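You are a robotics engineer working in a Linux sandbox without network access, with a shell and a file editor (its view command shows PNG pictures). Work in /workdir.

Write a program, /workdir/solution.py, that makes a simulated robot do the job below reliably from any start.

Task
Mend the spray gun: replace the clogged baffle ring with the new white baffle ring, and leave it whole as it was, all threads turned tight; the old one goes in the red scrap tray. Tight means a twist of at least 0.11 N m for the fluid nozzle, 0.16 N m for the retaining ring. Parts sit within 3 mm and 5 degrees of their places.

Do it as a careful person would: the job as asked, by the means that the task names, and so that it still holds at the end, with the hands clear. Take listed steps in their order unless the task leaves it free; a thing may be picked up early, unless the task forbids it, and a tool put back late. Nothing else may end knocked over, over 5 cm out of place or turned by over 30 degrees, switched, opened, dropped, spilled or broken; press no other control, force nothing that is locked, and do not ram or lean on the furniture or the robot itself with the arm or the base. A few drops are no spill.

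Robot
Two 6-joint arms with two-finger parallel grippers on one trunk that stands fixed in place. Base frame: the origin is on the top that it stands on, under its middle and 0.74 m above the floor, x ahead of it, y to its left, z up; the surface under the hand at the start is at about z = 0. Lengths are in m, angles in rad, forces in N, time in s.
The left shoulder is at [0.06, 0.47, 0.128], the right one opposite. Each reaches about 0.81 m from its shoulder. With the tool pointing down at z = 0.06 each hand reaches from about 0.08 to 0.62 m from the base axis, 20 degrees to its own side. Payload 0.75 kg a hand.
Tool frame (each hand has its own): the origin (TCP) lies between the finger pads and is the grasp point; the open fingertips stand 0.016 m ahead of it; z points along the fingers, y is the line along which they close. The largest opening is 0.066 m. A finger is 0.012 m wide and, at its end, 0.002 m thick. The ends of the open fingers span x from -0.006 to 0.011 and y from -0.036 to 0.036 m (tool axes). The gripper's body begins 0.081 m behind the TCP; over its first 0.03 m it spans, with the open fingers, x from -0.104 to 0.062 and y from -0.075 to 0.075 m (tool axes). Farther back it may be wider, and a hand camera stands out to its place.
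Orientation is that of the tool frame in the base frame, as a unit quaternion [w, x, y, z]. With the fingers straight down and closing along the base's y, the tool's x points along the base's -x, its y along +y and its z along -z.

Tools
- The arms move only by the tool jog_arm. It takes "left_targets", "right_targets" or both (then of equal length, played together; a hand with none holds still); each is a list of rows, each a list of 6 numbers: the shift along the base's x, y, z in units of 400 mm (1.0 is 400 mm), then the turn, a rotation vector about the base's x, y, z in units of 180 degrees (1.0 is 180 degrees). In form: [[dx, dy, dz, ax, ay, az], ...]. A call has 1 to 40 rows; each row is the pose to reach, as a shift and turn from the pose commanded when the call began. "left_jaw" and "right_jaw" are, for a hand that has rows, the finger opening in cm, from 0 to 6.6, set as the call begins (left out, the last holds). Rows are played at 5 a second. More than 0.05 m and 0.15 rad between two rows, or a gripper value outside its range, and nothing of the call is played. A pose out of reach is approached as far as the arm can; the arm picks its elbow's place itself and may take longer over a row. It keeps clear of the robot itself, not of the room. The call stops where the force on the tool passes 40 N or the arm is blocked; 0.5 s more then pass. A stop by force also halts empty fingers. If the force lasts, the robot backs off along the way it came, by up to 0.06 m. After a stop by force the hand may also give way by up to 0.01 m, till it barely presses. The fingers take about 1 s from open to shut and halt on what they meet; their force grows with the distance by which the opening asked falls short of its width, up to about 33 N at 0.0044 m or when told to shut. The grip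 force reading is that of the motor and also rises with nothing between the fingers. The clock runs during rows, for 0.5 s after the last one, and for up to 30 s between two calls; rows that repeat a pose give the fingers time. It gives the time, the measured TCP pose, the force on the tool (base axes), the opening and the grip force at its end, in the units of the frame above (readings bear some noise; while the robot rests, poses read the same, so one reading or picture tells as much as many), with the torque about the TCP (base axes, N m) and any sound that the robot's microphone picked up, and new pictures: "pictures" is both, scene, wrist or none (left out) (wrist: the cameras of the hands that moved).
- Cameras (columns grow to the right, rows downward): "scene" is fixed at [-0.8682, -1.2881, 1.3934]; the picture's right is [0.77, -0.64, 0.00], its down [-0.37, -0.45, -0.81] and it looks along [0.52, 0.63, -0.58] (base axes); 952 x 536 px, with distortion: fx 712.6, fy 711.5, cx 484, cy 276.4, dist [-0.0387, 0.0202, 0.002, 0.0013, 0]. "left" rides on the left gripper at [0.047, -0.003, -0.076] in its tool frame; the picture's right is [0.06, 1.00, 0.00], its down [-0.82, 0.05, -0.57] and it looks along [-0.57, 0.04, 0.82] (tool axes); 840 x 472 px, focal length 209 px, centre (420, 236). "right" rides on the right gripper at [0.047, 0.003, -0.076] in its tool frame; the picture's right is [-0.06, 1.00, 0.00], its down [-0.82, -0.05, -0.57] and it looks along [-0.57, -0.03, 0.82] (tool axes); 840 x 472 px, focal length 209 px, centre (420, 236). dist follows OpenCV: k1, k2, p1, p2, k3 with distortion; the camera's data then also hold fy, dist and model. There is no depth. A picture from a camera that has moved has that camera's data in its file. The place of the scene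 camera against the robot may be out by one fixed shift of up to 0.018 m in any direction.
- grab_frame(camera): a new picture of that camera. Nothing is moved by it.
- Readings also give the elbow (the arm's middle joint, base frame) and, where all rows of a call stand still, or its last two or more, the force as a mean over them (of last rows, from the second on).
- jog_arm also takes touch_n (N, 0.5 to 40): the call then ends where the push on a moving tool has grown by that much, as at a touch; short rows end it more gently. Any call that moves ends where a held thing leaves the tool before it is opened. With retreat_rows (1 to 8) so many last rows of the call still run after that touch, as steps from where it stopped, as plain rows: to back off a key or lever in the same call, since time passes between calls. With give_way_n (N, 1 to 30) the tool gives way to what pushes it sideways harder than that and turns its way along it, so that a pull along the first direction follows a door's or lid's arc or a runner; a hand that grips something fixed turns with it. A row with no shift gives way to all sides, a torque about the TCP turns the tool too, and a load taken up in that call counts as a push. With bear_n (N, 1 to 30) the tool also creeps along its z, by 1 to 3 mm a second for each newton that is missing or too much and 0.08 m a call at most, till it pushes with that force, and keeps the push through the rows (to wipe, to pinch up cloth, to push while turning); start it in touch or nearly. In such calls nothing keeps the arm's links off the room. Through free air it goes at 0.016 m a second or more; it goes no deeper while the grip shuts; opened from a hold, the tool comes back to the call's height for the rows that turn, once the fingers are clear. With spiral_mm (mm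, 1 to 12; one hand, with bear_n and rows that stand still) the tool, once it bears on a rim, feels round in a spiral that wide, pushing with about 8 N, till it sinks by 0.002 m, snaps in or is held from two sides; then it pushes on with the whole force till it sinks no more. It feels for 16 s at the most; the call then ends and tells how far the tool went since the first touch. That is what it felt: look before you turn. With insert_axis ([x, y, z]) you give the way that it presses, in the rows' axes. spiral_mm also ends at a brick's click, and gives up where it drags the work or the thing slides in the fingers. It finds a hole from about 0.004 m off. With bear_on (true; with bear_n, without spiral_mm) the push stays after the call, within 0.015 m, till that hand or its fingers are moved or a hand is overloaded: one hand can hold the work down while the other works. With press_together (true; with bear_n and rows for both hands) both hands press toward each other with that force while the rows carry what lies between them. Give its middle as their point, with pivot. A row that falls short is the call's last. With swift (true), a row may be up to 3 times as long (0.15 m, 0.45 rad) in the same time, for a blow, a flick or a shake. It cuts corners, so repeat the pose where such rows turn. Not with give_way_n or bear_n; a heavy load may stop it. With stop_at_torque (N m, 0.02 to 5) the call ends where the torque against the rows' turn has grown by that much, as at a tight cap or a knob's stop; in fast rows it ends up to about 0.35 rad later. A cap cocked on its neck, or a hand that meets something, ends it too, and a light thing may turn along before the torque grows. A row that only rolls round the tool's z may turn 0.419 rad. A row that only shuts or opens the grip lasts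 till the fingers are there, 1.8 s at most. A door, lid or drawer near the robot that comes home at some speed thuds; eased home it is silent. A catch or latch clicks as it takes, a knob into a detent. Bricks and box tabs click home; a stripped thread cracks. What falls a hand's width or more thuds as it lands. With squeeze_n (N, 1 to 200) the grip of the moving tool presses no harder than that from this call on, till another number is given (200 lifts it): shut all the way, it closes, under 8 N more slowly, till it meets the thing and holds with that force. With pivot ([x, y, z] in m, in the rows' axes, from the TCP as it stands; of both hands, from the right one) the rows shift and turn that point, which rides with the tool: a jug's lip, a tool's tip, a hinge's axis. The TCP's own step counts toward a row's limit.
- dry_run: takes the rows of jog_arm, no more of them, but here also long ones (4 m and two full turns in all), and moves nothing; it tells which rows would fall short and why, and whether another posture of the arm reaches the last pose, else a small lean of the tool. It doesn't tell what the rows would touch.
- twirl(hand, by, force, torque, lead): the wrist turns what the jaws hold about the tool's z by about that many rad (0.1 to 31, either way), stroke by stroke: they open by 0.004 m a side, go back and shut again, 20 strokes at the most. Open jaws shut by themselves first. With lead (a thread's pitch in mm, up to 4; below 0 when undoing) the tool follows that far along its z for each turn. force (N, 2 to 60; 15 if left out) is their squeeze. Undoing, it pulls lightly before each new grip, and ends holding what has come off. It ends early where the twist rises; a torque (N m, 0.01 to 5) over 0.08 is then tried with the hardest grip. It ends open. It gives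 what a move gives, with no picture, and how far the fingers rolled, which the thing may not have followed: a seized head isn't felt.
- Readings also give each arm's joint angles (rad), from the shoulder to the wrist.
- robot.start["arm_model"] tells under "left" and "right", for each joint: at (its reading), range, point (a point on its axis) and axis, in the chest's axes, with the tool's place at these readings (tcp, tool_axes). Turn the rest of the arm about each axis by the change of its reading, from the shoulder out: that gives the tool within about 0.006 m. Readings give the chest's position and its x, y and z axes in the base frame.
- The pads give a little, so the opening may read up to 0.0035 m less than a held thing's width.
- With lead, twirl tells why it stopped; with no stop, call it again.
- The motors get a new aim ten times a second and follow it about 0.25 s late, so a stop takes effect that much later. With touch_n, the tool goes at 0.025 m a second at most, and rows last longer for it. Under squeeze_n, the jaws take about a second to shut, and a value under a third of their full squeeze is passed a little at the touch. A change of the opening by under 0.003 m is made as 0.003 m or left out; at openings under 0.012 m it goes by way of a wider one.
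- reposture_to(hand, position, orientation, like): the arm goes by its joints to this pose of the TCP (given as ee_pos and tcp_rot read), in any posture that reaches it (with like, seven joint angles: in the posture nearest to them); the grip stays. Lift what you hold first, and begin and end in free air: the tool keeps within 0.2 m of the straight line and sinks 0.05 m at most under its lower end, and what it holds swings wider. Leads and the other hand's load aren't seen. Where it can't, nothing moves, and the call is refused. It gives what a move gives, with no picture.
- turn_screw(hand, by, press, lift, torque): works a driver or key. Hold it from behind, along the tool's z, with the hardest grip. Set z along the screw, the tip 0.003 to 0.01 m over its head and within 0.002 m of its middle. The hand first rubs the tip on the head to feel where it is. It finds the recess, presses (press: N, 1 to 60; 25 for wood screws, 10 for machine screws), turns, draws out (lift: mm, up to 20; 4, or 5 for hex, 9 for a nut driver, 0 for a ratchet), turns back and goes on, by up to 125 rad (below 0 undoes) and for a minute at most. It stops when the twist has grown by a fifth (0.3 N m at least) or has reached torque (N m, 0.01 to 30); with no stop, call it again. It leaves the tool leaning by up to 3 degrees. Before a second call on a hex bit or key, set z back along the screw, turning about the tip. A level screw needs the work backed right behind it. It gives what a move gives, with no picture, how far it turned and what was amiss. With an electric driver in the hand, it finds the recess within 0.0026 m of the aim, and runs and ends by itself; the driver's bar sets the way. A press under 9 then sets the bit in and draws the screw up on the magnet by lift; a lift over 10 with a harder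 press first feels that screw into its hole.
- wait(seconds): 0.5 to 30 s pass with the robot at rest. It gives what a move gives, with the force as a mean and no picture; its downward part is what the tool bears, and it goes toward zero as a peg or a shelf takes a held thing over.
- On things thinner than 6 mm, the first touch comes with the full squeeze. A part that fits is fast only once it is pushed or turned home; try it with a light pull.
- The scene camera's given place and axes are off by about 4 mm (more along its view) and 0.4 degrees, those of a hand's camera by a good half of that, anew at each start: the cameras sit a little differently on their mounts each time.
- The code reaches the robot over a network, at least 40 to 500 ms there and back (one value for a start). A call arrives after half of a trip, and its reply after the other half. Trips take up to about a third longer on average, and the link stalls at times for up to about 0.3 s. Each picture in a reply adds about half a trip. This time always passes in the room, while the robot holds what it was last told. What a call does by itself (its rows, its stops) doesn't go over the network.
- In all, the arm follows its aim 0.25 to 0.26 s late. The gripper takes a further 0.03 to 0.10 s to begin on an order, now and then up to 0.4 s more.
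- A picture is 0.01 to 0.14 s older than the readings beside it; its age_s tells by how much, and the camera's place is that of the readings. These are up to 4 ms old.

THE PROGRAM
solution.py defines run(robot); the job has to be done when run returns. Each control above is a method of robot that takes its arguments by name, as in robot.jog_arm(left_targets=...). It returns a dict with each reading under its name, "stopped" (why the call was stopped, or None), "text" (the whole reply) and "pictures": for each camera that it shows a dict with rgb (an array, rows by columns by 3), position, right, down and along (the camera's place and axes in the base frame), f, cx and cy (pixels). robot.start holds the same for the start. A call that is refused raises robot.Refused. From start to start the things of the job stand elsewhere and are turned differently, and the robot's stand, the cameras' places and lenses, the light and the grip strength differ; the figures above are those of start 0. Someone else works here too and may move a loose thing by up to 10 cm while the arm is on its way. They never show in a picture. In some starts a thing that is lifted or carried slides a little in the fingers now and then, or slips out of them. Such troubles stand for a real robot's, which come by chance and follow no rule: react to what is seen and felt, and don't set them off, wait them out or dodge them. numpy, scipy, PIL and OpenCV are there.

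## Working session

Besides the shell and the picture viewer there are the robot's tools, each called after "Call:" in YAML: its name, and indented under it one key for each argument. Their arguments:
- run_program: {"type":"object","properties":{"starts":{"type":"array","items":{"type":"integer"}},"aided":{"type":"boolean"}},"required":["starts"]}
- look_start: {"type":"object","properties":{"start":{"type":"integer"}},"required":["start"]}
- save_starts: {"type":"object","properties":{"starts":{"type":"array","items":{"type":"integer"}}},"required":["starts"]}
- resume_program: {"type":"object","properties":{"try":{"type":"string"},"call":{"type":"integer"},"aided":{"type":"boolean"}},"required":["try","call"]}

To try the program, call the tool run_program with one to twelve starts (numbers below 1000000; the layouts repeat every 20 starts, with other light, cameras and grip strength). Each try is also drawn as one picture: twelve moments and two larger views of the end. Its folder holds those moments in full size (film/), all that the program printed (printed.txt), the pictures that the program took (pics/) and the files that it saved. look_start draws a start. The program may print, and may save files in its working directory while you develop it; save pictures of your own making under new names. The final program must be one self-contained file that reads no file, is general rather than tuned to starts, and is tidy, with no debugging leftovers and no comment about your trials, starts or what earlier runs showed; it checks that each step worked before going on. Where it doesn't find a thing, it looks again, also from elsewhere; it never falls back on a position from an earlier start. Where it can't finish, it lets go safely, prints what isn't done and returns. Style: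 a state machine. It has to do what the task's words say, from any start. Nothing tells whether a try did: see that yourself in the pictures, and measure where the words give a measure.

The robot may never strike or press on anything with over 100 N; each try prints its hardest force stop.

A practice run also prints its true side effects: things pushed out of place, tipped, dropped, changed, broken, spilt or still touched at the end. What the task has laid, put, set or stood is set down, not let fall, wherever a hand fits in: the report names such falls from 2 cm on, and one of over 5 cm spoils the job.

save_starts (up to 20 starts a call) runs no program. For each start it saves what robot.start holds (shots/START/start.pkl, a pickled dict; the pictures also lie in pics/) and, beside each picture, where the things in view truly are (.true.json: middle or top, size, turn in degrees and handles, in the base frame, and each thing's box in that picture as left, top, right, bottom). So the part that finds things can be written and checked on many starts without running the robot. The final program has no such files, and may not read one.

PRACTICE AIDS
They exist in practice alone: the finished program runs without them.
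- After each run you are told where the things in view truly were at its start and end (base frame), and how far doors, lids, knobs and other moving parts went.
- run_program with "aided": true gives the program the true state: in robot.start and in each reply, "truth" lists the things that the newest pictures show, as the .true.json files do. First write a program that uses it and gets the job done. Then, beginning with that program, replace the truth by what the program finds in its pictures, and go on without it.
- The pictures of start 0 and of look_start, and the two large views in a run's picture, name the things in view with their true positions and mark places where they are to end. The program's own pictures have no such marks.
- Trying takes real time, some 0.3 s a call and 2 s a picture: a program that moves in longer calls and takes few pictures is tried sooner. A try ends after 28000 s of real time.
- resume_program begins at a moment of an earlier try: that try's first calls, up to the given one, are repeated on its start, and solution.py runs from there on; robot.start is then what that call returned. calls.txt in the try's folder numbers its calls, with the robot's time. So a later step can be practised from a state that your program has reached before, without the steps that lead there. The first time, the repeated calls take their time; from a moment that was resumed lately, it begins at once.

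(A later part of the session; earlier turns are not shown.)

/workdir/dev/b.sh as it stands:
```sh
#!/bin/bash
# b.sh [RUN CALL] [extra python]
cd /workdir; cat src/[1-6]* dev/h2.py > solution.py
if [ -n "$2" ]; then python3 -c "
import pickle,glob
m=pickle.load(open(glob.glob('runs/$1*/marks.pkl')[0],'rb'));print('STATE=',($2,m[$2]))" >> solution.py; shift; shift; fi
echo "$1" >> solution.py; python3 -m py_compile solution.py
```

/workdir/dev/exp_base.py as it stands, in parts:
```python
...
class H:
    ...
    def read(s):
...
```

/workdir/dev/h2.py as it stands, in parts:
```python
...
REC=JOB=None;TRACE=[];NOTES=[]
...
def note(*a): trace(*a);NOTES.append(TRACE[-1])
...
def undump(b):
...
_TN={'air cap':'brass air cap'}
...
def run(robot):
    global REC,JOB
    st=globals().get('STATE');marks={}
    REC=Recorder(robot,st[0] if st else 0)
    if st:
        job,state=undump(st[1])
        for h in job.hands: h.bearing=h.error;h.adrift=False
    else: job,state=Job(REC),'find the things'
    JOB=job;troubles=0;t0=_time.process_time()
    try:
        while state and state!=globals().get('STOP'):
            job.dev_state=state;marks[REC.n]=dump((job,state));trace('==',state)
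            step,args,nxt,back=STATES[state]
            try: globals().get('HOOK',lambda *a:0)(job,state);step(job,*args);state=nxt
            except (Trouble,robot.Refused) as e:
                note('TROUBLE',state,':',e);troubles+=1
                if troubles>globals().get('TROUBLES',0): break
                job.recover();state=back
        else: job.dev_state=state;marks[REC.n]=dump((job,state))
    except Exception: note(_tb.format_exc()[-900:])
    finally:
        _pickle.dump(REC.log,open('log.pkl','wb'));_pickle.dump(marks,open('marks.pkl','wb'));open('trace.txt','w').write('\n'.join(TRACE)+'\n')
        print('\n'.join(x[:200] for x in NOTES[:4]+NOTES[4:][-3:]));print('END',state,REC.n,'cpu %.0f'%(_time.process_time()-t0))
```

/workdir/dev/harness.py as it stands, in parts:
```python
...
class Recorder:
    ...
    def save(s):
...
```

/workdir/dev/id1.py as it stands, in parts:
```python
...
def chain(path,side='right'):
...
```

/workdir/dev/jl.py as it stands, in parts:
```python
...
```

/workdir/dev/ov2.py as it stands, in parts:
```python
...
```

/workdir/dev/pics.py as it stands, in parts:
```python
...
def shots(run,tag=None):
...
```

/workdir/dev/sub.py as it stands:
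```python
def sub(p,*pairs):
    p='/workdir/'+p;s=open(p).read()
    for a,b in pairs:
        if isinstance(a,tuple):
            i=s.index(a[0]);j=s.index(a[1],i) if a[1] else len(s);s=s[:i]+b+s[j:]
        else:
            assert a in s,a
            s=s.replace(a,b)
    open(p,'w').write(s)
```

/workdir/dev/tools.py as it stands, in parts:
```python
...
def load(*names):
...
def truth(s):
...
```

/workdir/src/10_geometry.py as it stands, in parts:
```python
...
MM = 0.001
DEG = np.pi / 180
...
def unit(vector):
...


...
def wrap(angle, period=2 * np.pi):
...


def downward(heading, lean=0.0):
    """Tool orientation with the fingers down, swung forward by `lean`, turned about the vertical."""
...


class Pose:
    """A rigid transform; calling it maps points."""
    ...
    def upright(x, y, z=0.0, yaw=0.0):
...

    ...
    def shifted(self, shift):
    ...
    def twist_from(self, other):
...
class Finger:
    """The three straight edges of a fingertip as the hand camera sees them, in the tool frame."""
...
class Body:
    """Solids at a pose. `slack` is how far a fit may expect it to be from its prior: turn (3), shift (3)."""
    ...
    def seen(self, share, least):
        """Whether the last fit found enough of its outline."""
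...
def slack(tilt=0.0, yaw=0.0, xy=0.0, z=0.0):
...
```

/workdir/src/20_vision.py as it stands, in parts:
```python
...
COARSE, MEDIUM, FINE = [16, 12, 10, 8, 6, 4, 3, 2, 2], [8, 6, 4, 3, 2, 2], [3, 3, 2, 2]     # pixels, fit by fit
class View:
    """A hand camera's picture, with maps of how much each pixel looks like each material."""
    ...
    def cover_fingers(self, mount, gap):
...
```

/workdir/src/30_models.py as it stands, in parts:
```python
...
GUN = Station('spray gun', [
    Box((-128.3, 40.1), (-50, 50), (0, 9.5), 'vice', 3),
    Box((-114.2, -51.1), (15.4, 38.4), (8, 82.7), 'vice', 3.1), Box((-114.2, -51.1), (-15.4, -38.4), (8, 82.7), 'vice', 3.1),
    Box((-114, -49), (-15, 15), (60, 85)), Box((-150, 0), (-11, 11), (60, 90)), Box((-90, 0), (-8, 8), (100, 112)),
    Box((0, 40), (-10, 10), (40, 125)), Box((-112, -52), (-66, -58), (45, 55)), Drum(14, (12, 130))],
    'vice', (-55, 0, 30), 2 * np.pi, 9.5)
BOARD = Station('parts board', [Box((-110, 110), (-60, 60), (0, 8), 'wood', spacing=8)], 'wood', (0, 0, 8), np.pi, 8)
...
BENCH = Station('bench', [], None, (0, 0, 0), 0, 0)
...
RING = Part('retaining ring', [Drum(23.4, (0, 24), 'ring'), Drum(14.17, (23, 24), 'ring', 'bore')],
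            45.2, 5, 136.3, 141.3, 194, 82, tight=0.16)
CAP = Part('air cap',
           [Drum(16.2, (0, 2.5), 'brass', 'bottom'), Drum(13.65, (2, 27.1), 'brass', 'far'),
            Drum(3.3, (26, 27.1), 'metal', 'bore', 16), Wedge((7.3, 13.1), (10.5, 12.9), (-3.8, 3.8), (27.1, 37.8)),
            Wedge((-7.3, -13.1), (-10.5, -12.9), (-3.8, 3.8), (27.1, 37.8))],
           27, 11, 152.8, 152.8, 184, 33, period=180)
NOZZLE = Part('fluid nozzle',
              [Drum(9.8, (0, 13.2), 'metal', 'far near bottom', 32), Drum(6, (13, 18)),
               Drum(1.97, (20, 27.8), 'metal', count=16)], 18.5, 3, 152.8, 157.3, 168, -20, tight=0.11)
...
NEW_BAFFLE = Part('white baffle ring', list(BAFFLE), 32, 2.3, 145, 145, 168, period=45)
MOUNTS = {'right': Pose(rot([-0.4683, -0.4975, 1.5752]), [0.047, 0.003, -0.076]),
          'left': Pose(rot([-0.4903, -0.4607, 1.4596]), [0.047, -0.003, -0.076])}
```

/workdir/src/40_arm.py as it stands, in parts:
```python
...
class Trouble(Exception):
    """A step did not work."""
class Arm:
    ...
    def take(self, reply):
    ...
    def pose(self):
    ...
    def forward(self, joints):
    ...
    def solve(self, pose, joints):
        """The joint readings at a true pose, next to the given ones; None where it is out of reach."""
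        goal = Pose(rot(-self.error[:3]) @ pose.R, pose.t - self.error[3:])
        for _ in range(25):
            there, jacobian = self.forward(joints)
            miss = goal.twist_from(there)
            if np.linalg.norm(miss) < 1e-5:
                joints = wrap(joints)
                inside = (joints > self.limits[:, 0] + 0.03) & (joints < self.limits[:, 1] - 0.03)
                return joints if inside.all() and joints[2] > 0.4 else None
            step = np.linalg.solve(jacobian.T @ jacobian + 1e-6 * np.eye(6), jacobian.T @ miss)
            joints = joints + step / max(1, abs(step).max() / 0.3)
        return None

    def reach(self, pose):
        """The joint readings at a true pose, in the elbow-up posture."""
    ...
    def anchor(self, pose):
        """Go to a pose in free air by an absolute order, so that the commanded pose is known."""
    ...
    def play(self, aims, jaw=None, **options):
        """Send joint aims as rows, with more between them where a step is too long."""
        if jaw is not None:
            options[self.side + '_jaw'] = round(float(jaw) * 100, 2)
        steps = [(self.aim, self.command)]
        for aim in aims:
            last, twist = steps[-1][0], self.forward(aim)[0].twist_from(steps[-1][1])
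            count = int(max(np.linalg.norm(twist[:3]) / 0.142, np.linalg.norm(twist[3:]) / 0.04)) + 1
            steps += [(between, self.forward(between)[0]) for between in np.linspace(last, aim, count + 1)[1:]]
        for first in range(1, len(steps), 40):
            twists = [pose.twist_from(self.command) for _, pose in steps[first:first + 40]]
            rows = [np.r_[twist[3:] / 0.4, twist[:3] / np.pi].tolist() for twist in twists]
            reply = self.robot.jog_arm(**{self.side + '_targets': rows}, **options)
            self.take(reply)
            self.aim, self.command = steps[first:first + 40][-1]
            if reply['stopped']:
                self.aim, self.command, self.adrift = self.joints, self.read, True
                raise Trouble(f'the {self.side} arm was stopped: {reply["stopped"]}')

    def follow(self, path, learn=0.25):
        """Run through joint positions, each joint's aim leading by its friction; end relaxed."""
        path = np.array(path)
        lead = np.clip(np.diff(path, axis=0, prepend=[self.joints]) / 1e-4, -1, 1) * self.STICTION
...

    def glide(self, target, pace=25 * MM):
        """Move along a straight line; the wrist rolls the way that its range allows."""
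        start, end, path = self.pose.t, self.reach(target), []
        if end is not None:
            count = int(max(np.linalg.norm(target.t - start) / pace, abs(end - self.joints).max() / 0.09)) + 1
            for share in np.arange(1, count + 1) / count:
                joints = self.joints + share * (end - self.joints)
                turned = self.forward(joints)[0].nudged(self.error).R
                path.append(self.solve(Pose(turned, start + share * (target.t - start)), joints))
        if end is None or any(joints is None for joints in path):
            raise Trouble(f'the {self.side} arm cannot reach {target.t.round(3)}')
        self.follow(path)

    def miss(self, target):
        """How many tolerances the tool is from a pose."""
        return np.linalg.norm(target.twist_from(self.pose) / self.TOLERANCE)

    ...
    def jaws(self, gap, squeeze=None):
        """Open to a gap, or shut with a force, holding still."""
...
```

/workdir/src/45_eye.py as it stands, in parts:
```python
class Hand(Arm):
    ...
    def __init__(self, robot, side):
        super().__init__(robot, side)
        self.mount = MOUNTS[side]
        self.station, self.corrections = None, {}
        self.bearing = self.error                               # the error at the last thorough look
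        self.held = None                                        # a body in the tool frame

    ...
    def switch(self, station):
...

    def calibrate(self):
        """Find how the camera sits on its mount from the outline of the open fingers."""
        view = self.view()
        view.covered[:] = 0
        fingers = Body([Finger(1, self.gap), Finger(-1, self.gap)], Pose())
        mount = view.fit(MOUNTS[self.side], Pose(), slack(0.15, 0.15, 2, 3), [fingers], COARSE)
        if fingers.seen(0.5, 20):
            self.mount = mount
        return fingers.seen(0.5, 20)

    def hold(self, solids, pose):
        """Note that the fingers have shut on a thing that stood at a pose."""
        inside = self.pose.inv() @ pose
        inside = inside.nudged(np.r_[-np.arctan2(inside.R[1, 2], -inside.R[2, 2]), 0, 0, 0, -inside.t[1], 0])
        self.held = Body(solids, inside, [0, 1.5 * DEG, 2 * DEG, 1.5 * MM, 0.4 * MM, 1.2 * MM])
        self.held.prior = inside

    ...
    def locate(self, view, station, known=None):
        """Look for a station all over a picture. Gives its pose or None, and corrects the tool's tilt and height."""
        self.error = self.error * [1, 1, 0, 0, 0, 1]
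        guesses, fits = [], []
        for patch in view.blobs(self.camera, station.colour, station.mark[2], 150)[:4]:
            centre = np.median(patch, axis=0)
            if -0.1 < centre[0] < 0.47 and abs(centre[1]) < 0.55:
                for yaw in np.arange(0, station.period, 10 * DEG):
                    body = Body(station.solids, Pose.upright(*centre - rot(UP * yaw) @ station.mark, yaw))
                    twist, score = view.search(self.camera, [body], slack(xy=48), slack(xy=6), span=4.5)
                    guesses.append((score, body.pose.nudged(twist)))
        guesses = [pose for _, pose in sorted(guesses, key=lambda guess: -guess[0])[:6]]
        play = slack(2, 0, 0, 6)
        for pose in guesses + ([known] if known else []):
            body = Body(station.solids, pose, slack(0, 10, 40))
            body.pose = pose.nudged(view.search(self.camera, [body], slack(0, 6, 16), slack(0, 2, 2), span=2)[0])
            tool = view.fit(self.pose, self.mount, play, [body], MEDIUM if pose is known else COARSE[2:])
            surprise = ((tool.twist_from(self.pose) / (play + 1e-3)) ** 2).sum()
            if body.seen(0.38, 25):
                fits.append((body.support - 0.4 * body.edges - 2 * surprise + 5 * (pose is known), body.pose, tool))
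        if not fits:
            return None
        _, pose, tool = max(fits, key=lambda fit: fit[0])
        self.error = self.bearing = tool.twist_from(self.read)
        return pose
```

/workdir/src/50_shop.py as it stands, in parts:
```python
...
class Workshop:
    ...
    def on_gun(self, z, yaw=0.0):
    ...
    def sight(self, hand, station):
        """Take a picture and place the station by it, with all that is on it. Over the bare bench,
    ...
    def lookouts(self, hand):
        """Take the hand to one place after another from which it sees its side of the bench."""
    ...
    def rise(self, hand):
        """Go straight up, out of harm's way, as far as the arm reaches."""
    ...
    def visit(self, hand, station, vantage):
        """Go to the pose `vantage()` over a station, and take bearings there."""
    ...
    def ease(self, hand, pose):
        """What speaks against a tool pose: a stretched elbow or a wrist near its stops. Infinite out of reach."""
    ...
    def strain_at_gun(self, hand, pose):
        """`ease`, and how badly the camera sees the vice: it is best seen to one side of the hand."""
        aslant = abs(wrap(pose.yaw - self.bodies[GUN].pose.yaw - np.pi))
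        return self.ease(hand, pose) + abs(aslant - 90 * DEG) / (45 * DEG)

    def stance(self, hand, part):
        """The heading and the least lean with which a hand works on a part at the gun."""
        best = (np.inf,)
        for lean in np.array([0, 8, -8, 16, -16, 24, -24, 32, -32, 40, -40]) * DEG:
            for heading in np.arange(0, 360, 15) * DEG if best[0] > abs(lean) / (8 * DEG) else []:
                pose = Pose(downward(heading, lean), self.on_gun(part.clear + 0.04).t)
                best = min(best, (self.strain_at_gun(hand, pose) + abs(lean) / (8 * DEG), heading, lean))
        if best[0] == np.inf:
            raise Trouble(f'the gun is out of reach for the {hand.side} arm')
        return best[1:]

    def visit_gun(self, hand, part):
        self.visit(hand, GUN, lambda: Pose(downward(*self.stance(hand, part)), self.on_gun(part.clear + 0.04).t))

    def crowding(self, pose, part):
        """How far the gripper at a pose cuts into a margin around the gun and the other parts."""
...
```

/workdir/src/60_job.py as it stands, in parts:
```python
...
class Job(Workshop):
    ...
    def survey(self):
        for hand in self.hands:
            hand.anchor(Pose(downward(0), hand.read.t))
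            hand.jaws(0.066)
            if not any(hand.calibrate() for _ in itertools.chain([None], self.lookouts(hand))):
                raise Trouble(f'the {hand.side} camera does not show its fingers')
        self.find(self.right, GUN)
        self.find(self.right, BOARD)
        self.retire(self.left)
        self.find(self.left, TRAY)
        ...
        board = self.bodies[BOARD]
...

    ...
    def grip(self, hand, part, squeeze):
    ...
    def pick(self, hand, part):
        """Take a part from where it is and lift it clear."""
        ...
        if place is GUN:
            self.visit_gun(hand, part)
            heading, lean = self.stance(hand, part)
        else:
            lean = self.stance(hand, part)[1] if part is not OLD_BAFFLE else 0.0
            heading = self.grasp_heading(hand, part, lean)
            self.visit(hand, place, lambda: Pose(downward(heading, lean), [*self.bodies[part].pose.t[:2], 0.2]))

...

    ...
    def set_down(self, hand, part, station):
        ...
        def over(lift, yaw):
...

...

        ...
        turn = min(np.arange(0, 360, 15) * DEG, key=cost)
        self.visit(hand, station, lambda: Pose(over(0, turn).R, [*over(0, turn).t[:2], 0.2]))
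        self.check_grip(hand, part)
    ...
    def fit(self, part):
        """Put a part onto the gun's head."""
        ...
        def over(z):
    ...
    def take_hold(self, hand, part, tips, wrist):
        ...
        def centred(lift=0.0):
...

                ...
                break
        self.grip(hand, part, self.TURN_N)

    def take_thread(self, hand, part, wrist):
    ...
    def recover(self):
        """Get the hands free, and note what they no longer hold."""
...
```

View /workdir/v/a.png

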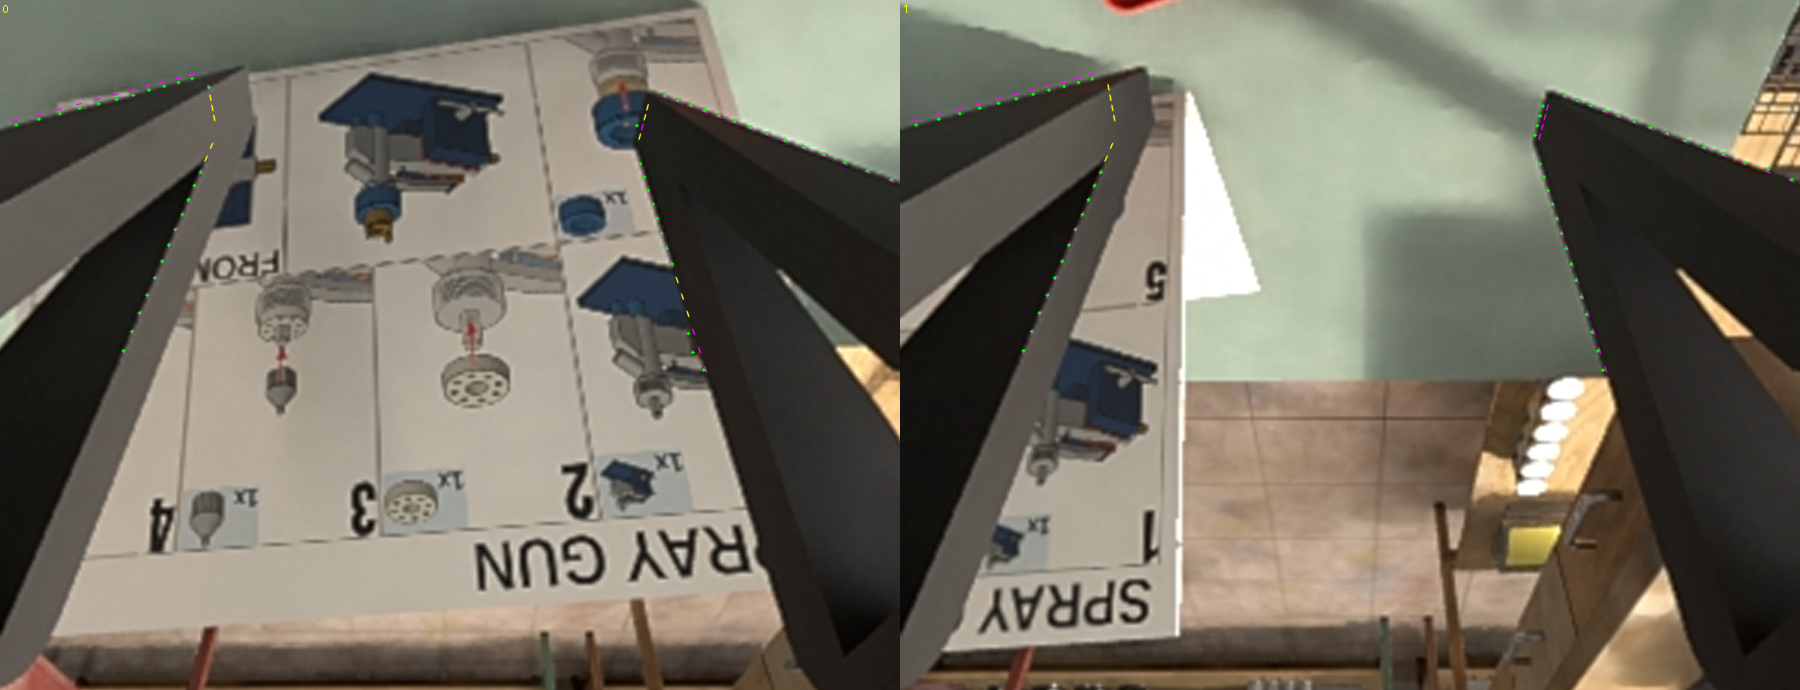

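```bash
cd /workdir && cat > dev/cal2.py <<'EOF'
import sys;sys.path.insert(0,'/workdir/dev')
from pics import *
load('10','20','30')
for s in range(20):
    st=pickle.load(open(f'shots/{s}/start.pkl','rb'));o=f'{s}'
    for side in ('right','left'):
        v=View(st['pictures'][side]);g=st[side+'_finger_gap'];F=Body([Finger(1,g),Finger(-1,g)],Pose())
        m=v.fit(MOUNTS[side],Pose(),slack(.15,.15,2,3),[F],COARSE);o+=f' {m.twist_from(MOUNTS[side])[3:]/MM} {F.support:.0f}'
    print(o,end=' || ' if s%2==0 else '\n')
EOF
python3 dev/cal2.py; sed -n '/== take off the ring/,$p' runs/031_start15/trace.txt | cut -c1-170; python3 dev/jl.py 031_start15 62 77;  sed -n '/== scrap/,$p' runs/031_start10/trace.txt | cut -c1-200 | head -50
```

```text
0 [ 1.2  1.3 -2.3] 56 [-3.6  0.5 -0.5] 57 || 1 [-1.3 -2.2  1.5] 55 [ 2.4  1.7 -4.2] 58
2 [ 2.6  0.  -3.6] 59 [-1.1  1.   1.7] 60 || 3 [-1.6 -1.7  2.5] 49 [ 1.9 -0.3 -5.2] 53
4 [-2.3 -0.3  3.9] 55 [-3.2  2.5  8.2] 56 || 5 [ 1.1 -0.9 -0.4] 64 [ 0.1 -1.4 -0.3] 60
6 [-0.9  0.   1.7] 60 [0.8 3.3 5.4] 36 || 7 [ 0.5 -0.6 -0.1] 50 [ 0.9  1.1 -3.3] 58
8 [-0.8  0.9  2.4] 54 [-1.8 -0.9 -0.4] 58 || 9 [ 0.3  2.1 -2.4] 59 [-1.1 -1.9  1.8] 61
10 [-1.9  1.6  5.3] 59 [-1.4  0.4  2.3] 61 || 11 [-3.3 -0.6  4.9] 61 [-0.9  0.8 -2.3] 62
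12 [-0.9  1.6 -1.7] 64 [-1.1  0.8  0.9] 57 || 13 [ 1.9 -2.1 -3.7] 64 [ 1.2 -2.4 -3.6] 60
14 [-2.9  0.8  4.1] 58 [-4.2  1.9  2.7] 57 || 15 [-2.5  1.5  2. ] 44 [-2.7  0.5  1.5] 62
16 [ 1.  -1.  -0.5] 61 [-1.3 -1.9 -4.2] 61 || 17 [ 0.7 -1.8 -2.3] 58 [-0.3  0.4 -3. ] 64
18 [-1.  -1.6 -2.1] 64 [ 1.4 -0.7 -1.1] 57 || 19 [-2.   0.5 -0.3] 52 [-1.   1.   3.2] 41
  61 == take off the ring
  65 r sight spray gun True [-129.8   92.5] -88 err[ 4.9 -1.2  0.   0.   0.  -1.6] rel[ 51.2 344.8 232.7] h105 
  67 r sight spray gun False [-129.8   92.5] -88 err[ 4.9 -1.2  0.   0.   0.  -1.6] rel[ 16.9 124.3 231.7] h114 
  69 r sight spray gun True [235.1  56.3] -143 err[ 2.1  3.3 -0.2  0.   0.   7.9] rel[ 57.7 189.7 276.3] h-4 
  71 r sight spray gun True [233.  60.] -144 err[2.6 2.6 0.  0.  0.  7.2] rel[  6.3 220.1 270.9] h-8 
  71 TROUBLE take off the ring : the right hand does not get over the spray gun
  75 == unscrew the ring
  75 TROUBLE unscrew the ring : row 1 steps farther than a row can; nothing moved
  79 == unscrew the ring
  79 TROUBLE unscrew the ring : row 1 steps farther than a row can; nothing moved
  83 == unscrew the ring
  83 TROUBLE unscrew the ring : row 1 steps farther than a row can; nothing moved
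62 l jog 6 [-1.  2. 77. -0. -0. -0.] [220.  55. 239.] F [ 2. -4.  2.] q [1.173 0.29  1.147 0.07  1.681 2.616] g59.7 
63 l jog 30 [ 31. 368.  47.  -1.  -8. -82.] [247. 424. 294.] F [-2.  1. -1.] q [ 0.178 -0.531  1.841  0.063  1.817  0.188] g59.7 
64 r jog 23 [-33. 477. -51.  22.  -8. 104.] [216.  54. 234.] F [ -6. -14.  -8.] q [ 1.203  0.543  0.794  0.213  1.56  -0.6  ] g65.9 
66 r jog 17 [-345.   39.    2.    8.    6.   15.] [ -5.  80. 234.] F [  1. -15.  -5.] q [ 1.623  0.438  0.997  0.188  1.323 -0.372] g65.9 
68 r jog 24 [ 309. -211.   31.  -36.   12. -116.] [ 302. -130.  268.] F [ -8. -12.  -8.] q [ 0.956  0.358  0.953 -0.01   2.     1.035] g65.9 
70 r jog 19 [ 53. 177. -41.  17.  16. -59.] [ 359. -121.  264.] F [-13. -15. -10.] q [ 0.866  0.62   0.531 -0.007  2.18   1.018] g65.9 
72 r jog 1 [0. 0. 0. 0. 0. 0.] [ 359. -121.  264.] F [-11. -13.  -8.] q [ 0.866  0.621  0.527 -0.007  2.18   1.018] g65.9 
73 r jog 6 [0. 0. 0. 0. 0. 0.] [ 359. -121.  264.] F [-10. -13.  -9.] q [ 0.866  0.621  0.527 -0.007  2.18   1.018] g65.9 
74 l jog 1 [0. 0. 0. 0. 0. 0.] [248. 424. 294.] F [-1. -2. -0.] q [ 0.178 -0.527  1.841  0.065  1.815  0.188] g59.7 
75 l jog 6 [0. 0. 0. 0. 0. 0.] [248. 424. 294.] F [-1.  0.  1.] q [ 0.178 -0.527  1.841  0.065  1.815  0.188] g65.5 
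76 r jog 1 [0. 0. 0. 0. 0. 0.] [ 359. -121.  264.] F [ -8. -11.  -6.] q [ 0.866  0.621  0.524 -0.007  2.182  1.018] g65.9 
77 r jog 6 [0. 0. 0. 0. 0. 0.] [ 359. -121.  264.] F [ -9. -10.  -6.] q [ 0.866  0.623  0.524 -0.007  2.182  1.018] g65.9 
 238 == scrap the old baffle
 242 l sight spray gun False [ 239.7 -146.2] -109 err[-2.4 -1.4  0.   0.   0.  -5.7] rel[  2.2  -0.7 202.2] h-60 
 244 l sight spray gun True [ 226.2 -146.1] -108 err[-0.8  1.6  0.   0.   0.  -2.4] rel[-238.7 -129.3  272.2] h0 
 247 l sight spray gun True [ 239.3 -147.6] -109 err[-2.1  2.6 -0.   0.   0.   0.7] rel[  3.  -14.4 208.4] h135 
 249 l look16 True rel[  3.9 -15.9 209.6] h135 GUN29/44 NEC15/16 OLD99/105 | ring[ -0.    0.1 144.7] y0.2 true [ 239. -148.] z145 y-106 t0
 255 l look8 FAIL rel[ -2.9  -4.  185.2] h-60 GUN6/7 NEC1/16 OLD79/87 | ring[ -0.    0.1 144.7] y0.2 true [ 239. -148.] z145 y-106 t0
 255 TROUBLE scrap the old baffle : the spray gun is not where it was
 260 == scrap the old baffle
 262 l sight spray gun False [ 239.3 -147.6] -109 err[-2.2  2.   0.  -0.   0.   2. ] rel[ -2.6   2.9 212.3] h-60 
 264 l sight spray gun True [ 224.8 -144.9] -109 err[-0.7  2.3  0.   0.   0.  -1.5] rel[-237.8 -126.9  269.3] h0 
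 267 l sight spray gun True [ 239.6 -145.4] -109 err[-1.6  2.5 -0.   0.   0.   1.3] rel[  4.5 -14.2 213.2] h135 
 269 l look16 True rel[  2.5 -16.2 215.4] h135 GUN29/44 NEC15/16 OLD95/104 | ring[  0.    0.1 144.6] y0.0 true [ 239. -148.] z145 y-106 t0
 273 l look8 FAIL rel[ -3.3  -4.1 185.3] h-60 GUN6/6 NEC0/16 OLD79/88 | ring[  0.    0.1 144.6] y0.0 true [ 239. -148.] z145 y-106 t0
 273 TROUBLE scrap the old baffle : the spray gun is not where it was
 278 == scrap the old baffle
 280 l sight spray gun False [ 239.6 -145.4] -109 err[-2.6  2.2 -0.  -0.   0.   3.2] rel[  2.4   1.1 209.4] h-60 
 282 l sight spray gun True [ 223.9 -145.4] -109 err[-0.8  2.3  0.   0.   0.  -2. ] rel[-236.  -127.3  268.2] h-0 
 285 l sight spray gun True [ 240.8 -141.6] -108 err[-0.6  2.2 -0.   0.   0.  -0.3] rel[ 10.3 -14.7 210.3] h135 
 287 l look16 True rel[  4.1 -17.2 208.4] h135 GUN29/41 NEC15/16 OLD98/105 | ring[ -0.    0.1 145.1] y0.2 true [ 239. -148.] z145 y-106 t0
 290 l look8 True rel[ -3.6  -7.5 180.5] h135 GUN31/47 NEC15/16 OLD99/107 | ring[  0.1   0.2 144.7] y0.1 true [ 239. -148.] z145 y-106 t0
 293 l look8 True rel[ -3.1  -8.2 168.2] h135 GUN30/45 NEC15/16 OLD94/109 | ring[  0.1   0.1 144.7] y0.0 true [ 239. -148.] z145 y-106 t0
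 300 l look8 True rel[ -3.9  -8.3 159. ] h135 GUN27/43 NEC14/16 OLD92/108 | ring[  0.1   0.1 144.7] y0.0 true [ 239. -148.] z145 y-106 t0
 301 grip clogged baffle ring 31.9
 309 l sight scrap tray False [259.3 210.2] 107 err[-1.9  2.2  0.   0.   0.   0.1] rel[ -4.5  10.4 201.7] h-159  | held[ -4.2   1.1 187.2] tl[ 1.3 -0.5] in[-2.   0.  17.1] 101/107 true [257. 206.] z18
 311 l sight scrap tray True [269.7 214.4] 107 err[-0.7  1.3  0.   0.   0.  -1.2] rel[-63.3 112.7 271. ] h0  | held[-63.7 110.3 253.8] tl[ 9.9 36.1] in[-2.1  0.  17.2] 94/108 true [176. 120.] z242 y11
 313 l sight scrap tray False [269.7 214.4] 107 err[-0.7  1.3  0.   0.   0.  -1.2] rel[  1.3  10.3 202.5] h-160  | held[  1.7   0.9 188.1] tl[0.7 0.1] in[-2.1  0.  17.1] 102/108 true [265. 216.] z187 
 315 l sight scrap tray True [271.  215.1] 107 err[-0.2  0.9  0.   0.   0.  -2.5] rel[-63.5 115.6 269.1] h-0  | held[-64.  113.4 251.9] tl[10.7 35.3] in[-2.2  0.  17.3] 96/108 true [175. 119.] z241 y1
 317 l sight scrap tray False [271.  215.1] 107 err[-0.2  0.9  0.   0.   0.  -2.5] rel[ -0.9   9.2 201.5] h-159  | held[ -0.5  -0.  186.8] tl[ 0.6 -0.3] in[-2.2 -0.  17.2] 102/108 true [268. 214.] z18
 319 l sight scrap tray True [270.7 213.5] 107 err[-0.4  0.9 -0.   0.   0.  -3.7] rel[-62.4 113.8 268.1] h0  | held[-63.  111.6 250.8] tl[11. 35.] in[-2.3  0.  17.3] 95/108 true [177. 119.] z241 y114 
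 319 TROUBLE scrap the old baffle : the left hand does not get over the scrap tray
 324 == scrap the old baffle
 326 l sight scrap tray False [270.7 213.5] 107 err[-0.4  0.9 -0.   0.   0.  -3.7] rel[  0.7 -10.2 198.7] h21  | held[  0.2  -1.1 183.7] tl[-0.   0.7] in[-2.4  0.  17.4] 93/106 true [271. 212.] z189 y
 328 l sight scrap tray True [270.  211.6] 107 err[-0.7  1.  -0.   0.   0.  -4.8] rel[-62.  114.  269.8] h0  | held[-62.8 111.8 252.5] tl[11.3 34.9] in[-2.3  0.  17.3] 96/108 true [176. 117.] z245 y11
 330 l sight scrap tray False [270.  211.6] 107 err[-0.7  1.  -0.   0.   0.  -4.8] rel[  2.7  -9.6 198.6] h21  | held[  2.2  -0.4 183.6] tl[-0.3  0.7] in[-2.5  0.  17.4] 94/106 true [268. 211.] z190 y
 332 l sight scrap tray True [269.9 210.2] 107 err[-0.7  1.  -0.   0.   0.  -5.9] rel[-58.1 114.  271.4] h0  | held[-58.9 111.8 254.1] tl[11.4 34.8] in[-2.3  0.  17.3] 96/108 true [174. 120.] z246 y11
 334 l sight scrap tray False [269.9 210.2] 107 err[-0.7  1.  -0.   0.   0.  -5.9] rel[ -0.  -10.4 198.2] h21  | held[ -0.5  -1.2 183.3] tl[-0.2  0.4] in[-2.4  0.  17.4] 94/106 true [270. 208.] z191 y
 336 l sight scrap tray True [269.9 210.2] 107 err[-0.8  1.  -0.   0.   0.  -7.1] rel[-59.5 114.2 269.7] h0  | held[-60.3 112.1 252.3] tl[11.2 34.9] in[-2.3  0.  17.3] 96/108 true [174. 118.] z246 y11
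 336 TROUBLE scrap the old baffle : the left hand does not get over the scrap tray
```

```bash
cd /workdir && python3 dev/ov2.py 031_start10 '[242,309]' '(0,0,840,472)' 1 && cp v/a.png v/b.png && python3 dev/ov2.py 031_start15 '[65,67]' '(0,0,840,472)' 1 && python3 -c "
from PIL import Image
a,b=Image.open('v/b.png'),Image.open('v/a.png');o=Image.new('RGB',(a.width,a.height+b.height));o.paste(a,(0,0));o.paste(b,(0,a.height));o.save('v/a.png')"
```

```text
(no output)
```

View /workdir/v/a.png

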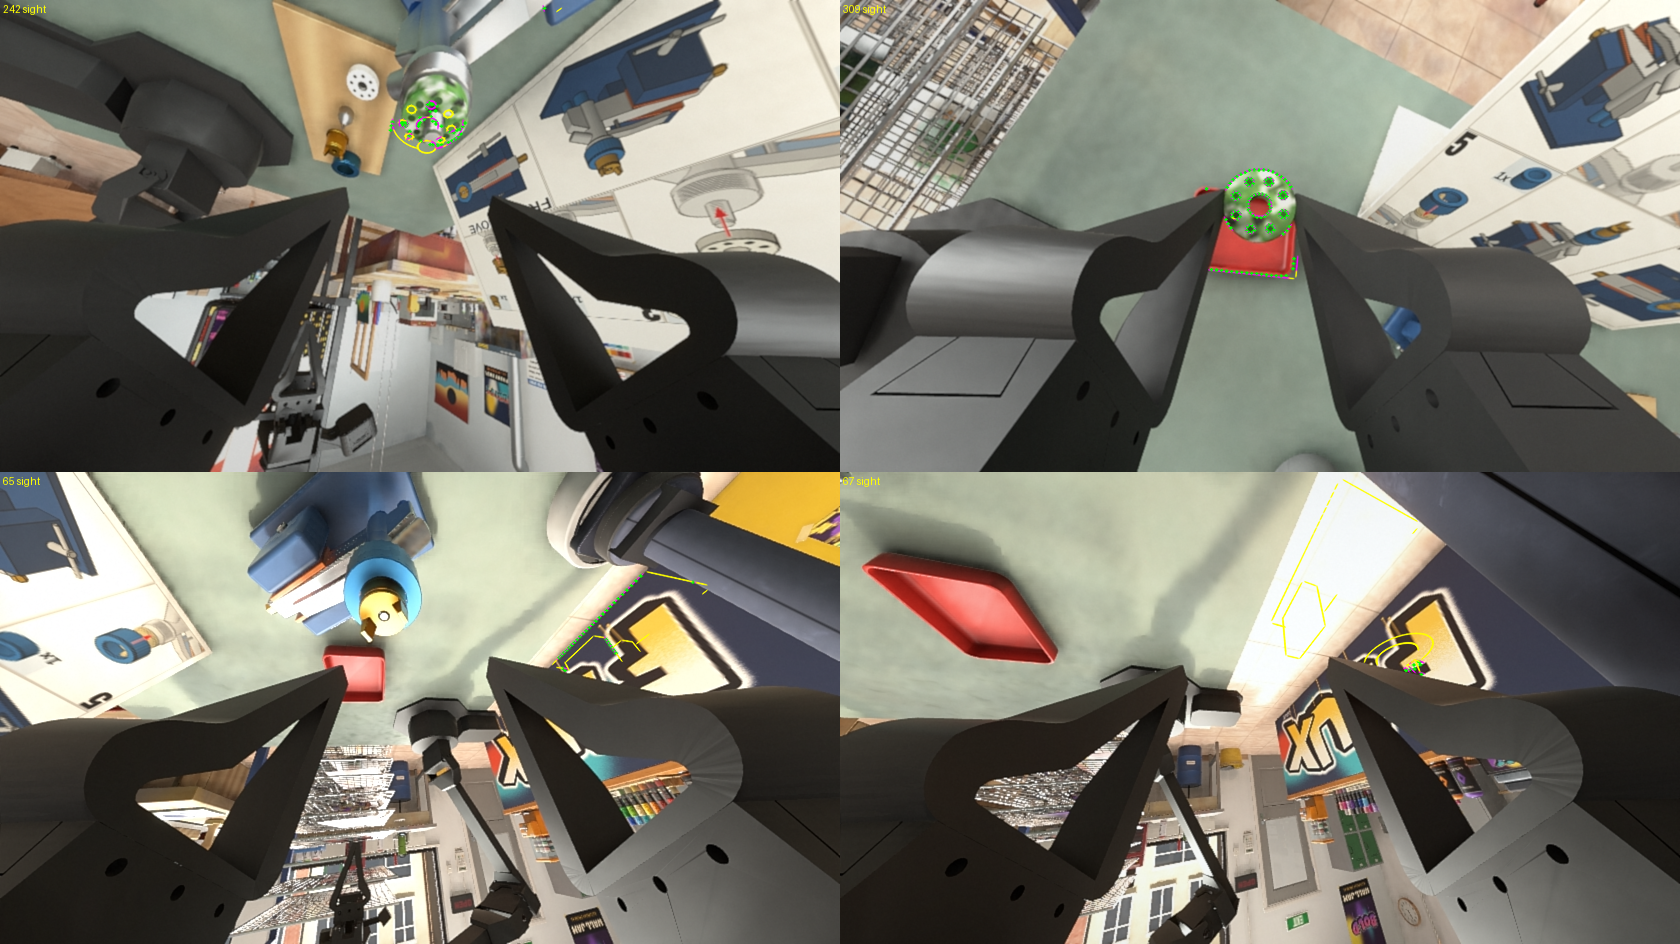

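```bash
cd /workdir && cat > dev/t8.py <<'EOF'
import sys;sys.path.insert(0,'/workdir/dev')
from pics import *
G=globals()
for f in sorted(glob.glob('/workdir/src/[1-6]*'))+['/workdir/dev/h2.py']: exec(open(f).read(),G)
marks=pickle.load(open('runs/031_start15/marks.pkl','rb'));job,_=undump(marks[61])
d,p=next(x for x in shots('runs/031_start15') if x[0]['n']==65)
h=job.right;h.take(d);v=View(p);v.cover_fingers(h.mount,h.gap)
f0=View.fit
def f1(s,tool,m,ts,B,r,start=None):
    t=f0(s,tool,m,ts,B,r,start);print(B[0].pose.t/MM,round(B[0].pose.yaw/DEG),'%.0f/%.0f'%(B[0].support,B[0].edges),t.twist_from(tool)/U);return t
View.fit=f1
print(h.error/U,job.bodies[GUN].pose.t/MM);h.locate(v,GUN,job.bodies[GUN].pose)
for part in (RING,CAP,NOZZLE,NEW_BAFFLE): 
    job.bodies[GUN].pose=Pose.upright(.226,.057,0,-142*DEG);print(part.name,np.array(job.stance(h,part))/DEG)
EOF
python3 dev/t8.py; grep -h "r sight spray" runs/031_start3/trace.txt | cut -c1-150; grep -h "held" runs/031_start3/trace.txt | grep GUN | awk 'NR%9==0' | cut -c1-200
```

```text
[ 5.6 -0.5 -0.   0.   0.  -0.7] [215.2  53.3  -0. ]
[235.   61.3   0. ] -142 37/88 [-2.7  3.4 -0.   0.   0.   7.9]
[-129.8   92.5    0. ] -88 32/79 [-0.8 -0.7 -0.   0.   0.  -0.9]
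[-123.3   94.4    0. ] -97 21/83 [ 0.7 -1.  -0.   0.   0.  -2.5]
[235.3  61.7   0. ] -142 37/88 [-2.6  3.3 -0.   0.   0.   7.8]
[234.6  76.8   0. ] -155 13/78 [-1.   2.  -0.   0.   0.  -6.3]
[261.7  26.9   0. ] -116 17/78 [-2.4  1.  -0.   0.   0.  -0.1]
[219.1  43.   -0. ] -141 13/75 [-1.3  0.4  0.   0.   0.  -3.8]
retaining ring [90. 24.]
air cap [105.  24.]
fluid nozzle [105.  24.]
white baffle ring [105.  24.]
   7 r sight spray gun True [179.3   5.7] -107 err[-0.4  0.4  0.   0.   0.   0.3]
  19 r sight spray gun True [214.7  31. ] -106 err[-1.1  0.6  0.   0.   0.  -1.8] rel[ 36.4 -26.9 230.1] h165 
  21 r sight spray gun True [216.1  25.2] -106 err[-0.1  1.3  0.   0.   0.   0.1] rel[ -5.   -2.8 231.3] h15 
  88 r sight spray gun True [214.7  26.9] -106 err[-0.6  1.6  0.   0.   0.  -1.9] rel[ -1.3  -0.7 236. ] h45 
 131 r sight spray gun True [215.4  27.8] -106 err[-0.2  1.6 -0.   0.   0.  -2.3] rel[ -1.1   1.7 225.2] h45 
 228 r sight spray gun True [217.6  28.7] -106 err[-0.6  0.5 -0.   0.   0.  -1.9] rel[  9.    0.8 213.5] h150 
 336 r sight spray gun True [217.5  28.5] -106 err[ 0.1  0.6 -0.   0.   0.  -2.2] rel[  7.9   0.9 208.5] h7  | held[  8.7  -0.6 189.9] tl[-0.  0.] in[
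 388 r sight spray gun True [215.9  27.8] -106 err[-0.3  0.9 -0.   0.   0.  -1.6] rel[  0.1  -3.4 208. ] h180  | held[ -1.1   0.7 188.9] tl[-0.5  0.5]
 636 r sight spray gun True [215.7  28.3] -107 err[-0.2  0.9 -0.   0.   0.  -1.3] rel[  7.9  -3.  233.2] h-158  | held[  5.7   0.3 205.9] tl[-1.4  0.5
 720 r sight spray gun True [213.9  26. ] -107 err[-1.9  2.2 -0.   0.   0.  -2. ] rel[ -0.6   5.  238.4] h-46  | held[ -2.8  -0.5 216.4] tl[-2.5  0. ]
 353 r look3  rel[ -0.9   2.  170.4] h15 GUN53/79 NEC16/20 | held[  0.4   0.5 151.8] tl[-0.9  0.5] in[ 4.1 -0.1 18.2] 95/102 true [218.  26.] z152 y-111 t0
 412 r look3  rel[  1.1  -3.1 177.3] h179 GUN49/73 NEW12/13 | held[ -0.2   1.1 158.1] tl[-0.3  0.4] in[ 1.1 -0.1 19.7] 39/46 true [219.  25.] z159 y126 t0
 669 r look3  rel[  2.   -3.2 198.3] h-152 GUN49/74 | held[ -0.9   0.5 171.4] tl[-0.6 -0.6] in[ 0.2  0.2 27.2] 69/87 y-0.1 true [218.  27.] z172 y-112 t1
 687 r look3  rel[  3.   -3.1 184.1] h-152 GUN54/77 | held[ -0.1   0.1 157.1] tl[-0.3  0.2] in[ 0.2  0.1 27.4] 68/88 y-0.5 true [217.  26.] z158 y-112 t1
 744 r look3  rel[  3.7   5.8 200.7] h-45 GUN35/43 NOZ16/16 CAP56/82 | held[  1.    0.1 178.7] tl[-0.6  0.4] in[-0.8  0.  22.9] 79/84 true [217.  25.] z180 y-155 t1
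 762 r look3  rel[  3.6   5.6 174.6] h-47 GUN42/50 NOZ16/16 CAP37/46 | held[  0.6  -0.2 153.1] tl[-0.5  0.7] in[-0.4  0.  22.4] 56/84 true [217.  25.] z153 y-156 t1
```

```bash
cd /workdir && cat > /tmp/e3.py <<'EOF'
import sys;sys.path.insert(0,'/workdir/dev')
from sub import sub
sub('src/40_arm.py',
("(joints > self.limits[:, 0] + 0.03) & (joints < self.limits[:, 1] - 0.03)","(joints > self.limits[:, 0] + 0.05) & (joints < self.limits[:, 1] - 0.05)"),
("""                raise Trouble(f'the {self.side} arm was stopped: {reply["stopped"]}')
""","""                raise Trouble(f'the {self.side} arm was stopped: {reply["stopped"]}')
            if np.linalg.norm(self.command.t - self.read.t) > 0.04:
                self.adrift = True
                raise Trouble(f'the {self.side} arm has fallen short')
"""),
(("    def glide(","    def miss("),'''    def glide(self, target, pace=25 * MM):
        """Take the tool along a straight line, while the wrist's joints turn evenly to where they end."""
        end, path = self.reach(target), []
        if end is None:
            raise Trouble(f'the {self.side} arm cannot reach {target.t.round(3)}')
        way = self.forward(end)[0].t - self.read.t
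        count = int(max(np.linalg.norm(way) / pace, abs(end - self.joints).max() / 0.09)) + 1
        for share in np.arange(1, count + 1) / count:
            joints = self.joints + share * (end - self.joints)
            for _ in range(5):
                there, jacobian = self.forward(joints)
                joints[:3] += np.linalg.lstsq(jacobian[3:, :3], self.read.t + share * way - there.t, rcond=0.02)[0]
            path.append(joints)
        self.follow(path)

'''))
sub('src/45_eye.py',
(("    def calibrate(","    def hold("),'''    def calibrate(self):
        """Find how the camera sits on its mount from the outline of the open fingers. Light and background
        can mislead, so this tells of success only once two pictures agree."""
        view = self.view()
        view.covered[:] = 0
        fingers = Body([Finger(1, self.gap), Finger(-1, self.gap)], Pose())
        mount = view.fit(MOUNTS[self.side], Pose(), slack(0.15, 0.15, 2, 3), [fingers], COARSE)
        if fingers.seen(0.6, 20):
            self.mounts.append((fingers.support / fingers.edges, mount))
            share, self.mount = max(self.mounts, key=lambda entry: entry[0])
            return share > 0.85 and sum(np.linalg.norm(other.t - self.mount.t) < MM for _, other in self.mounts) > 1
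        return False

'''),
("        self.mount = MOUNTS[side]\n","        self.mount, self.mounts = MOUNTS[side], []\n"),
("            if -0.1 < centre[0] < 0.47 and abs(centre[1]) < 0.55:\n","            if 0.03 < centre[0] < 0.47 and abs(centre[1]) < 0.55 and (not known or np.linalg.norm(centre - known.t) < 0.22):\n"))
sub('src/50_shop.py',
("""        for lean in np.array([0, 8, -8, 16, -16, 24, -24, 32, -32, 40, -40]) * DEG:
            for heading in np.arange(0, 360, 15) * DEG if best[0] > abs(lean) / (8 * DEG) else []:
                pose = Pose(downward(heading, lean), self.on_gun(part.clear + 0.04).t)
                best = min(best, (self.strain_at_gun(hand, pose) + abs(lean) / (8 * DEG), heading, lean))
""","""        for lean in np.array([0, -8, 8, -16, 16, -24, 24, -32, -40]) * DEG:
            for heading in np.arange(0, 360, 15) * DEG if best[0] > abs(lean) / (8 * DEG) else []:
                pose = Pose(downward(heading, lean), self.on_gun(part.clear + 0.04).t)
                best = min(best, (self.strain_at_gun(hand, pose) + abs(lean) / (8 * DEG), heading, lean))
"""),
("""        self.visit(hand, GUN, lambda: Pose(downward(*self.stance(hand, part)), self.on_gun(part.clear + 0.04).t))
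""","""        stance = self.stance(hand, part)
        self.visit(hand, GUN, lambda: Pose(downward(*stance), self.on_gun(part.clear + 0.04).t))
        return stance
"""),
('''        """`ease`, and how badly the camera sees the vice: it is best seen to one side of the hand."""
        aslant = abs(wrap(pose.yaw - self.bodies[GUN].pose.yaw - np.pi))
        return self.ease(hand, pose) + abs(aslant - 90 * DEG) / (45 * DEG)
''','''        """`ease`, and how badly the camera sees the vice: it is best seen to one side of the hand,
        and leaves the picture as the camera's side of the hand goes down."""
        aslant = abs(wrap(pose.yaw - self.bodies[GUN].pose.yaw - np.pi))
        return self.ease(hand, pose) + abs(aslant - 90 * DEG) / (45 * DEG) + 10 * max(0, -pose.R[2, 0] - 0.25)
'''))
sub('src/60_job.py',
("""            self.visit_gun(hand, part)
            heading, lean = self.stance(hand, part)
""","""            heading, lean = self.visit_gun(hand, part)
"""),
("lambda: Pose(downward(heading, lean), [*self.bodies[part].pose.t[:2], 0.2])","lambda: Pose(downward(heading), [*self.bodies[part].pose.t[:2], 0.2])"),
("lambda: Pose(over(0, turn).R, [*over(0, turn).t[:2], 0.2])","lambda: Pose(downward(over(0, turn).yaw), [*over(0, turn).t[:2], 0.2])"),
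("""                break
        self.grip(hand, part, self.TURN_N)""","""                break
        if hand.miss(centred()) > 4:
            raise Trouble(f'the {hand.side} hand does not get around the {part.name}')
        self.grip(hand, part, self.TURN_N)"""),
("""            if not any(hand.calibrate() for _ in itertools.chain([None], self.lookouts(hand))):
                raise Trouble(f'the {hand.side} camera does not show its fingers')
""","""        for hand in self.hands:
            if not any(hand.calibrate() for _ in itertools.chain([None], self.lookouts(hand))) and not hand.mounts:
                raise Trouble(f'the {hand.side} camera does not show its fingers')
"""))
EOF
python3 /tmp/e3.py; grep -n "==" runs/031_start5/trace.txt | head -9; python3 - <<'EOF'
import pickle
L=pickle.load(open('/workdir/runs/030_start0/log.pkl','rb'))
for d in L[::-1]:
    t=[t for t in d.get('truth') or [] if 'cap' in t['name']]
    if t: print(d['n'],t[0]);break
for d in L[140:156]: print(d['n'],d['call'],d.get('sound'),d.get('stopped'),d.get('right_ee_pos'),d.get('right_finger_gap'))
EOF
```

```text
1:   0 == find the things
8:  16 == unscrew the ring
35:  90 == take off the ring
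48: 127 == take off the cap
62: 169 == unscrew the nozzle
88: 224 == take off the nozzle
103: 257 == scrap the old baffle
115: 302 == fit the new baffle
141: 357 == align the new baffle
329 {'name': 'brass air cap', 'centre': [0.392, -0.146, 0.015], 'size': [0.033, 0.033, 0.037], 'yaw': 36.0, 'tilt': 95, 'foot_top_z': [-0.007, 0.037], 'n': 329, 'w': 140316979876144}
140 jog_arm None None [0.2562, -0.0697, 0.1842] 0.0429
141 jog_arm None None [0.2569, -0.0704, 0.184] 0.027
142 jog_arm None None [0.2567, -0.0707, 0.1872] 0.027
143 jog_arm None None [0.2565, -0.0707, 0.1949] 0.027
144 jog_arm None None [0.2568, -0.0715, 0.2009] 0.027
145 jog_arm None None [0.2559, -0.0708, 0.2048] 0.027
146 jog_arm None None [0.257, -0.071, 0.213] 0.027
147 jog_arm None None [0.257, -0.0711, 0.2186] 0.027
148 jog_arm None None [0.257, -0.0706, 0.2383] 0.027
149 jog_arm None stopped in row 7 (right hand): the held thing left the tool; the commanded pose is now the measured one [0.2561, -0.1958, 0.2172] 0.0
150 jog_arm None None [0.256, -0.1958, 0.2172] 0.0
151 jog_arm None None [0.256, -0.1958, 0.2171] 0.014
152 jog_arm None None [0.2561, -0.1955, 0.2354] 0.014
153 reposture_to None None [0.2563, -0.1953, 0.2343] 0.014
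154 jog_arm None None [0.2562, -0.1953, 0.2341] 0.014
155 jog_arm None None [0.2559, -0.1956, 0.2339] 0.014
```

```bash
cd /workdir && cat > dev/drop.py <<'EOF'
def drop(job,part,rng):
    h=job.right;job.pick(h,part);job.rise(h)
    a,b=job.bodies[BOARD].pose.t,job.bodies[GUN].pose.t;u=rng.uniform(.15,.7);p=a+(b-a)*u+np.r_[rng.uniform(-.03,.03,2),.225]
    h.glide(Pose(downward(h.pose.yaw,rng.uniform(-25,25)*DEG),p));h.switch(BENCH)
    way=unit(b-a)*rng.choice([-1,1]);path=[h.solve(h.pose.shifted(way*.015*k),h.joints) for k in range(1,4)]
    try: h.play([q+h.sag for q in path if q is not None]+[h.aim]*0 or [h.aim],jaw=.066);h.jaws(.066)
    except Trouble: pass
    h.held=None;job.note(part,None,Pose(t=p));h.anchor(h.read);return p
def tr(part): return REC.truth.get(_TN.get(part.name,part.name))
def HOOK(job,state):
    import os,time
    rng=np.random.default_rng(SEED);h=job.right;D=[]
    for part in (RING,CAP,NOZZLE,NEW_BAFFLE):
        try: D.append((part,drop(job,part,rng)))
        except Trouble as e: note('skip',part.name,e);job.recover()
    NOTES.clear()
    for _ in job.lookouts(h):
        job.sight(h,BENCH)
    for part,p in D:
        t=tr(part);c=np.array(t['centre']);NOTES.append(f"{part.name} {c} tilt {t['tilt']} yaw {t['yaw']} way {np.linalg.norm((c-p)[:2])*1000:.0f}")
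        for z,lean in ((.2,0),(.11,0),(.07,-35)):
            poses=[Pose(downward(hd*DEG,lean*DEG),[*c[:2],z]) for hd in rng.permutation(np.arange(0,360,30))]
            poses=[q for q in poses if job.ease(h,q)<1 and not job.crowding(q,part) and c[0]<.38]
            if poses and c[2]>-.02:
                try: job.rise(h);h.glide(Pose(poses[0].R,[*c[:2],.22]));h.glide(poses[0]);job.sight(h,BENCH)
                except Trouble as e: job.recover()
    raise ValueError
EOF
sed -i 's/except Exception: note(_tb.format_exc()\[-900:\])/except ValueError as e: (str(e) and note(_tb.format_exc()[-900:]))\n    except Exception: note(_tb.format_exc()[-900:])/' dev/h2.py; dev/b.sh 031_start5 257 "SEED=1;$(echo; cat dev/drop.py)"
```

```text
(no output)
```

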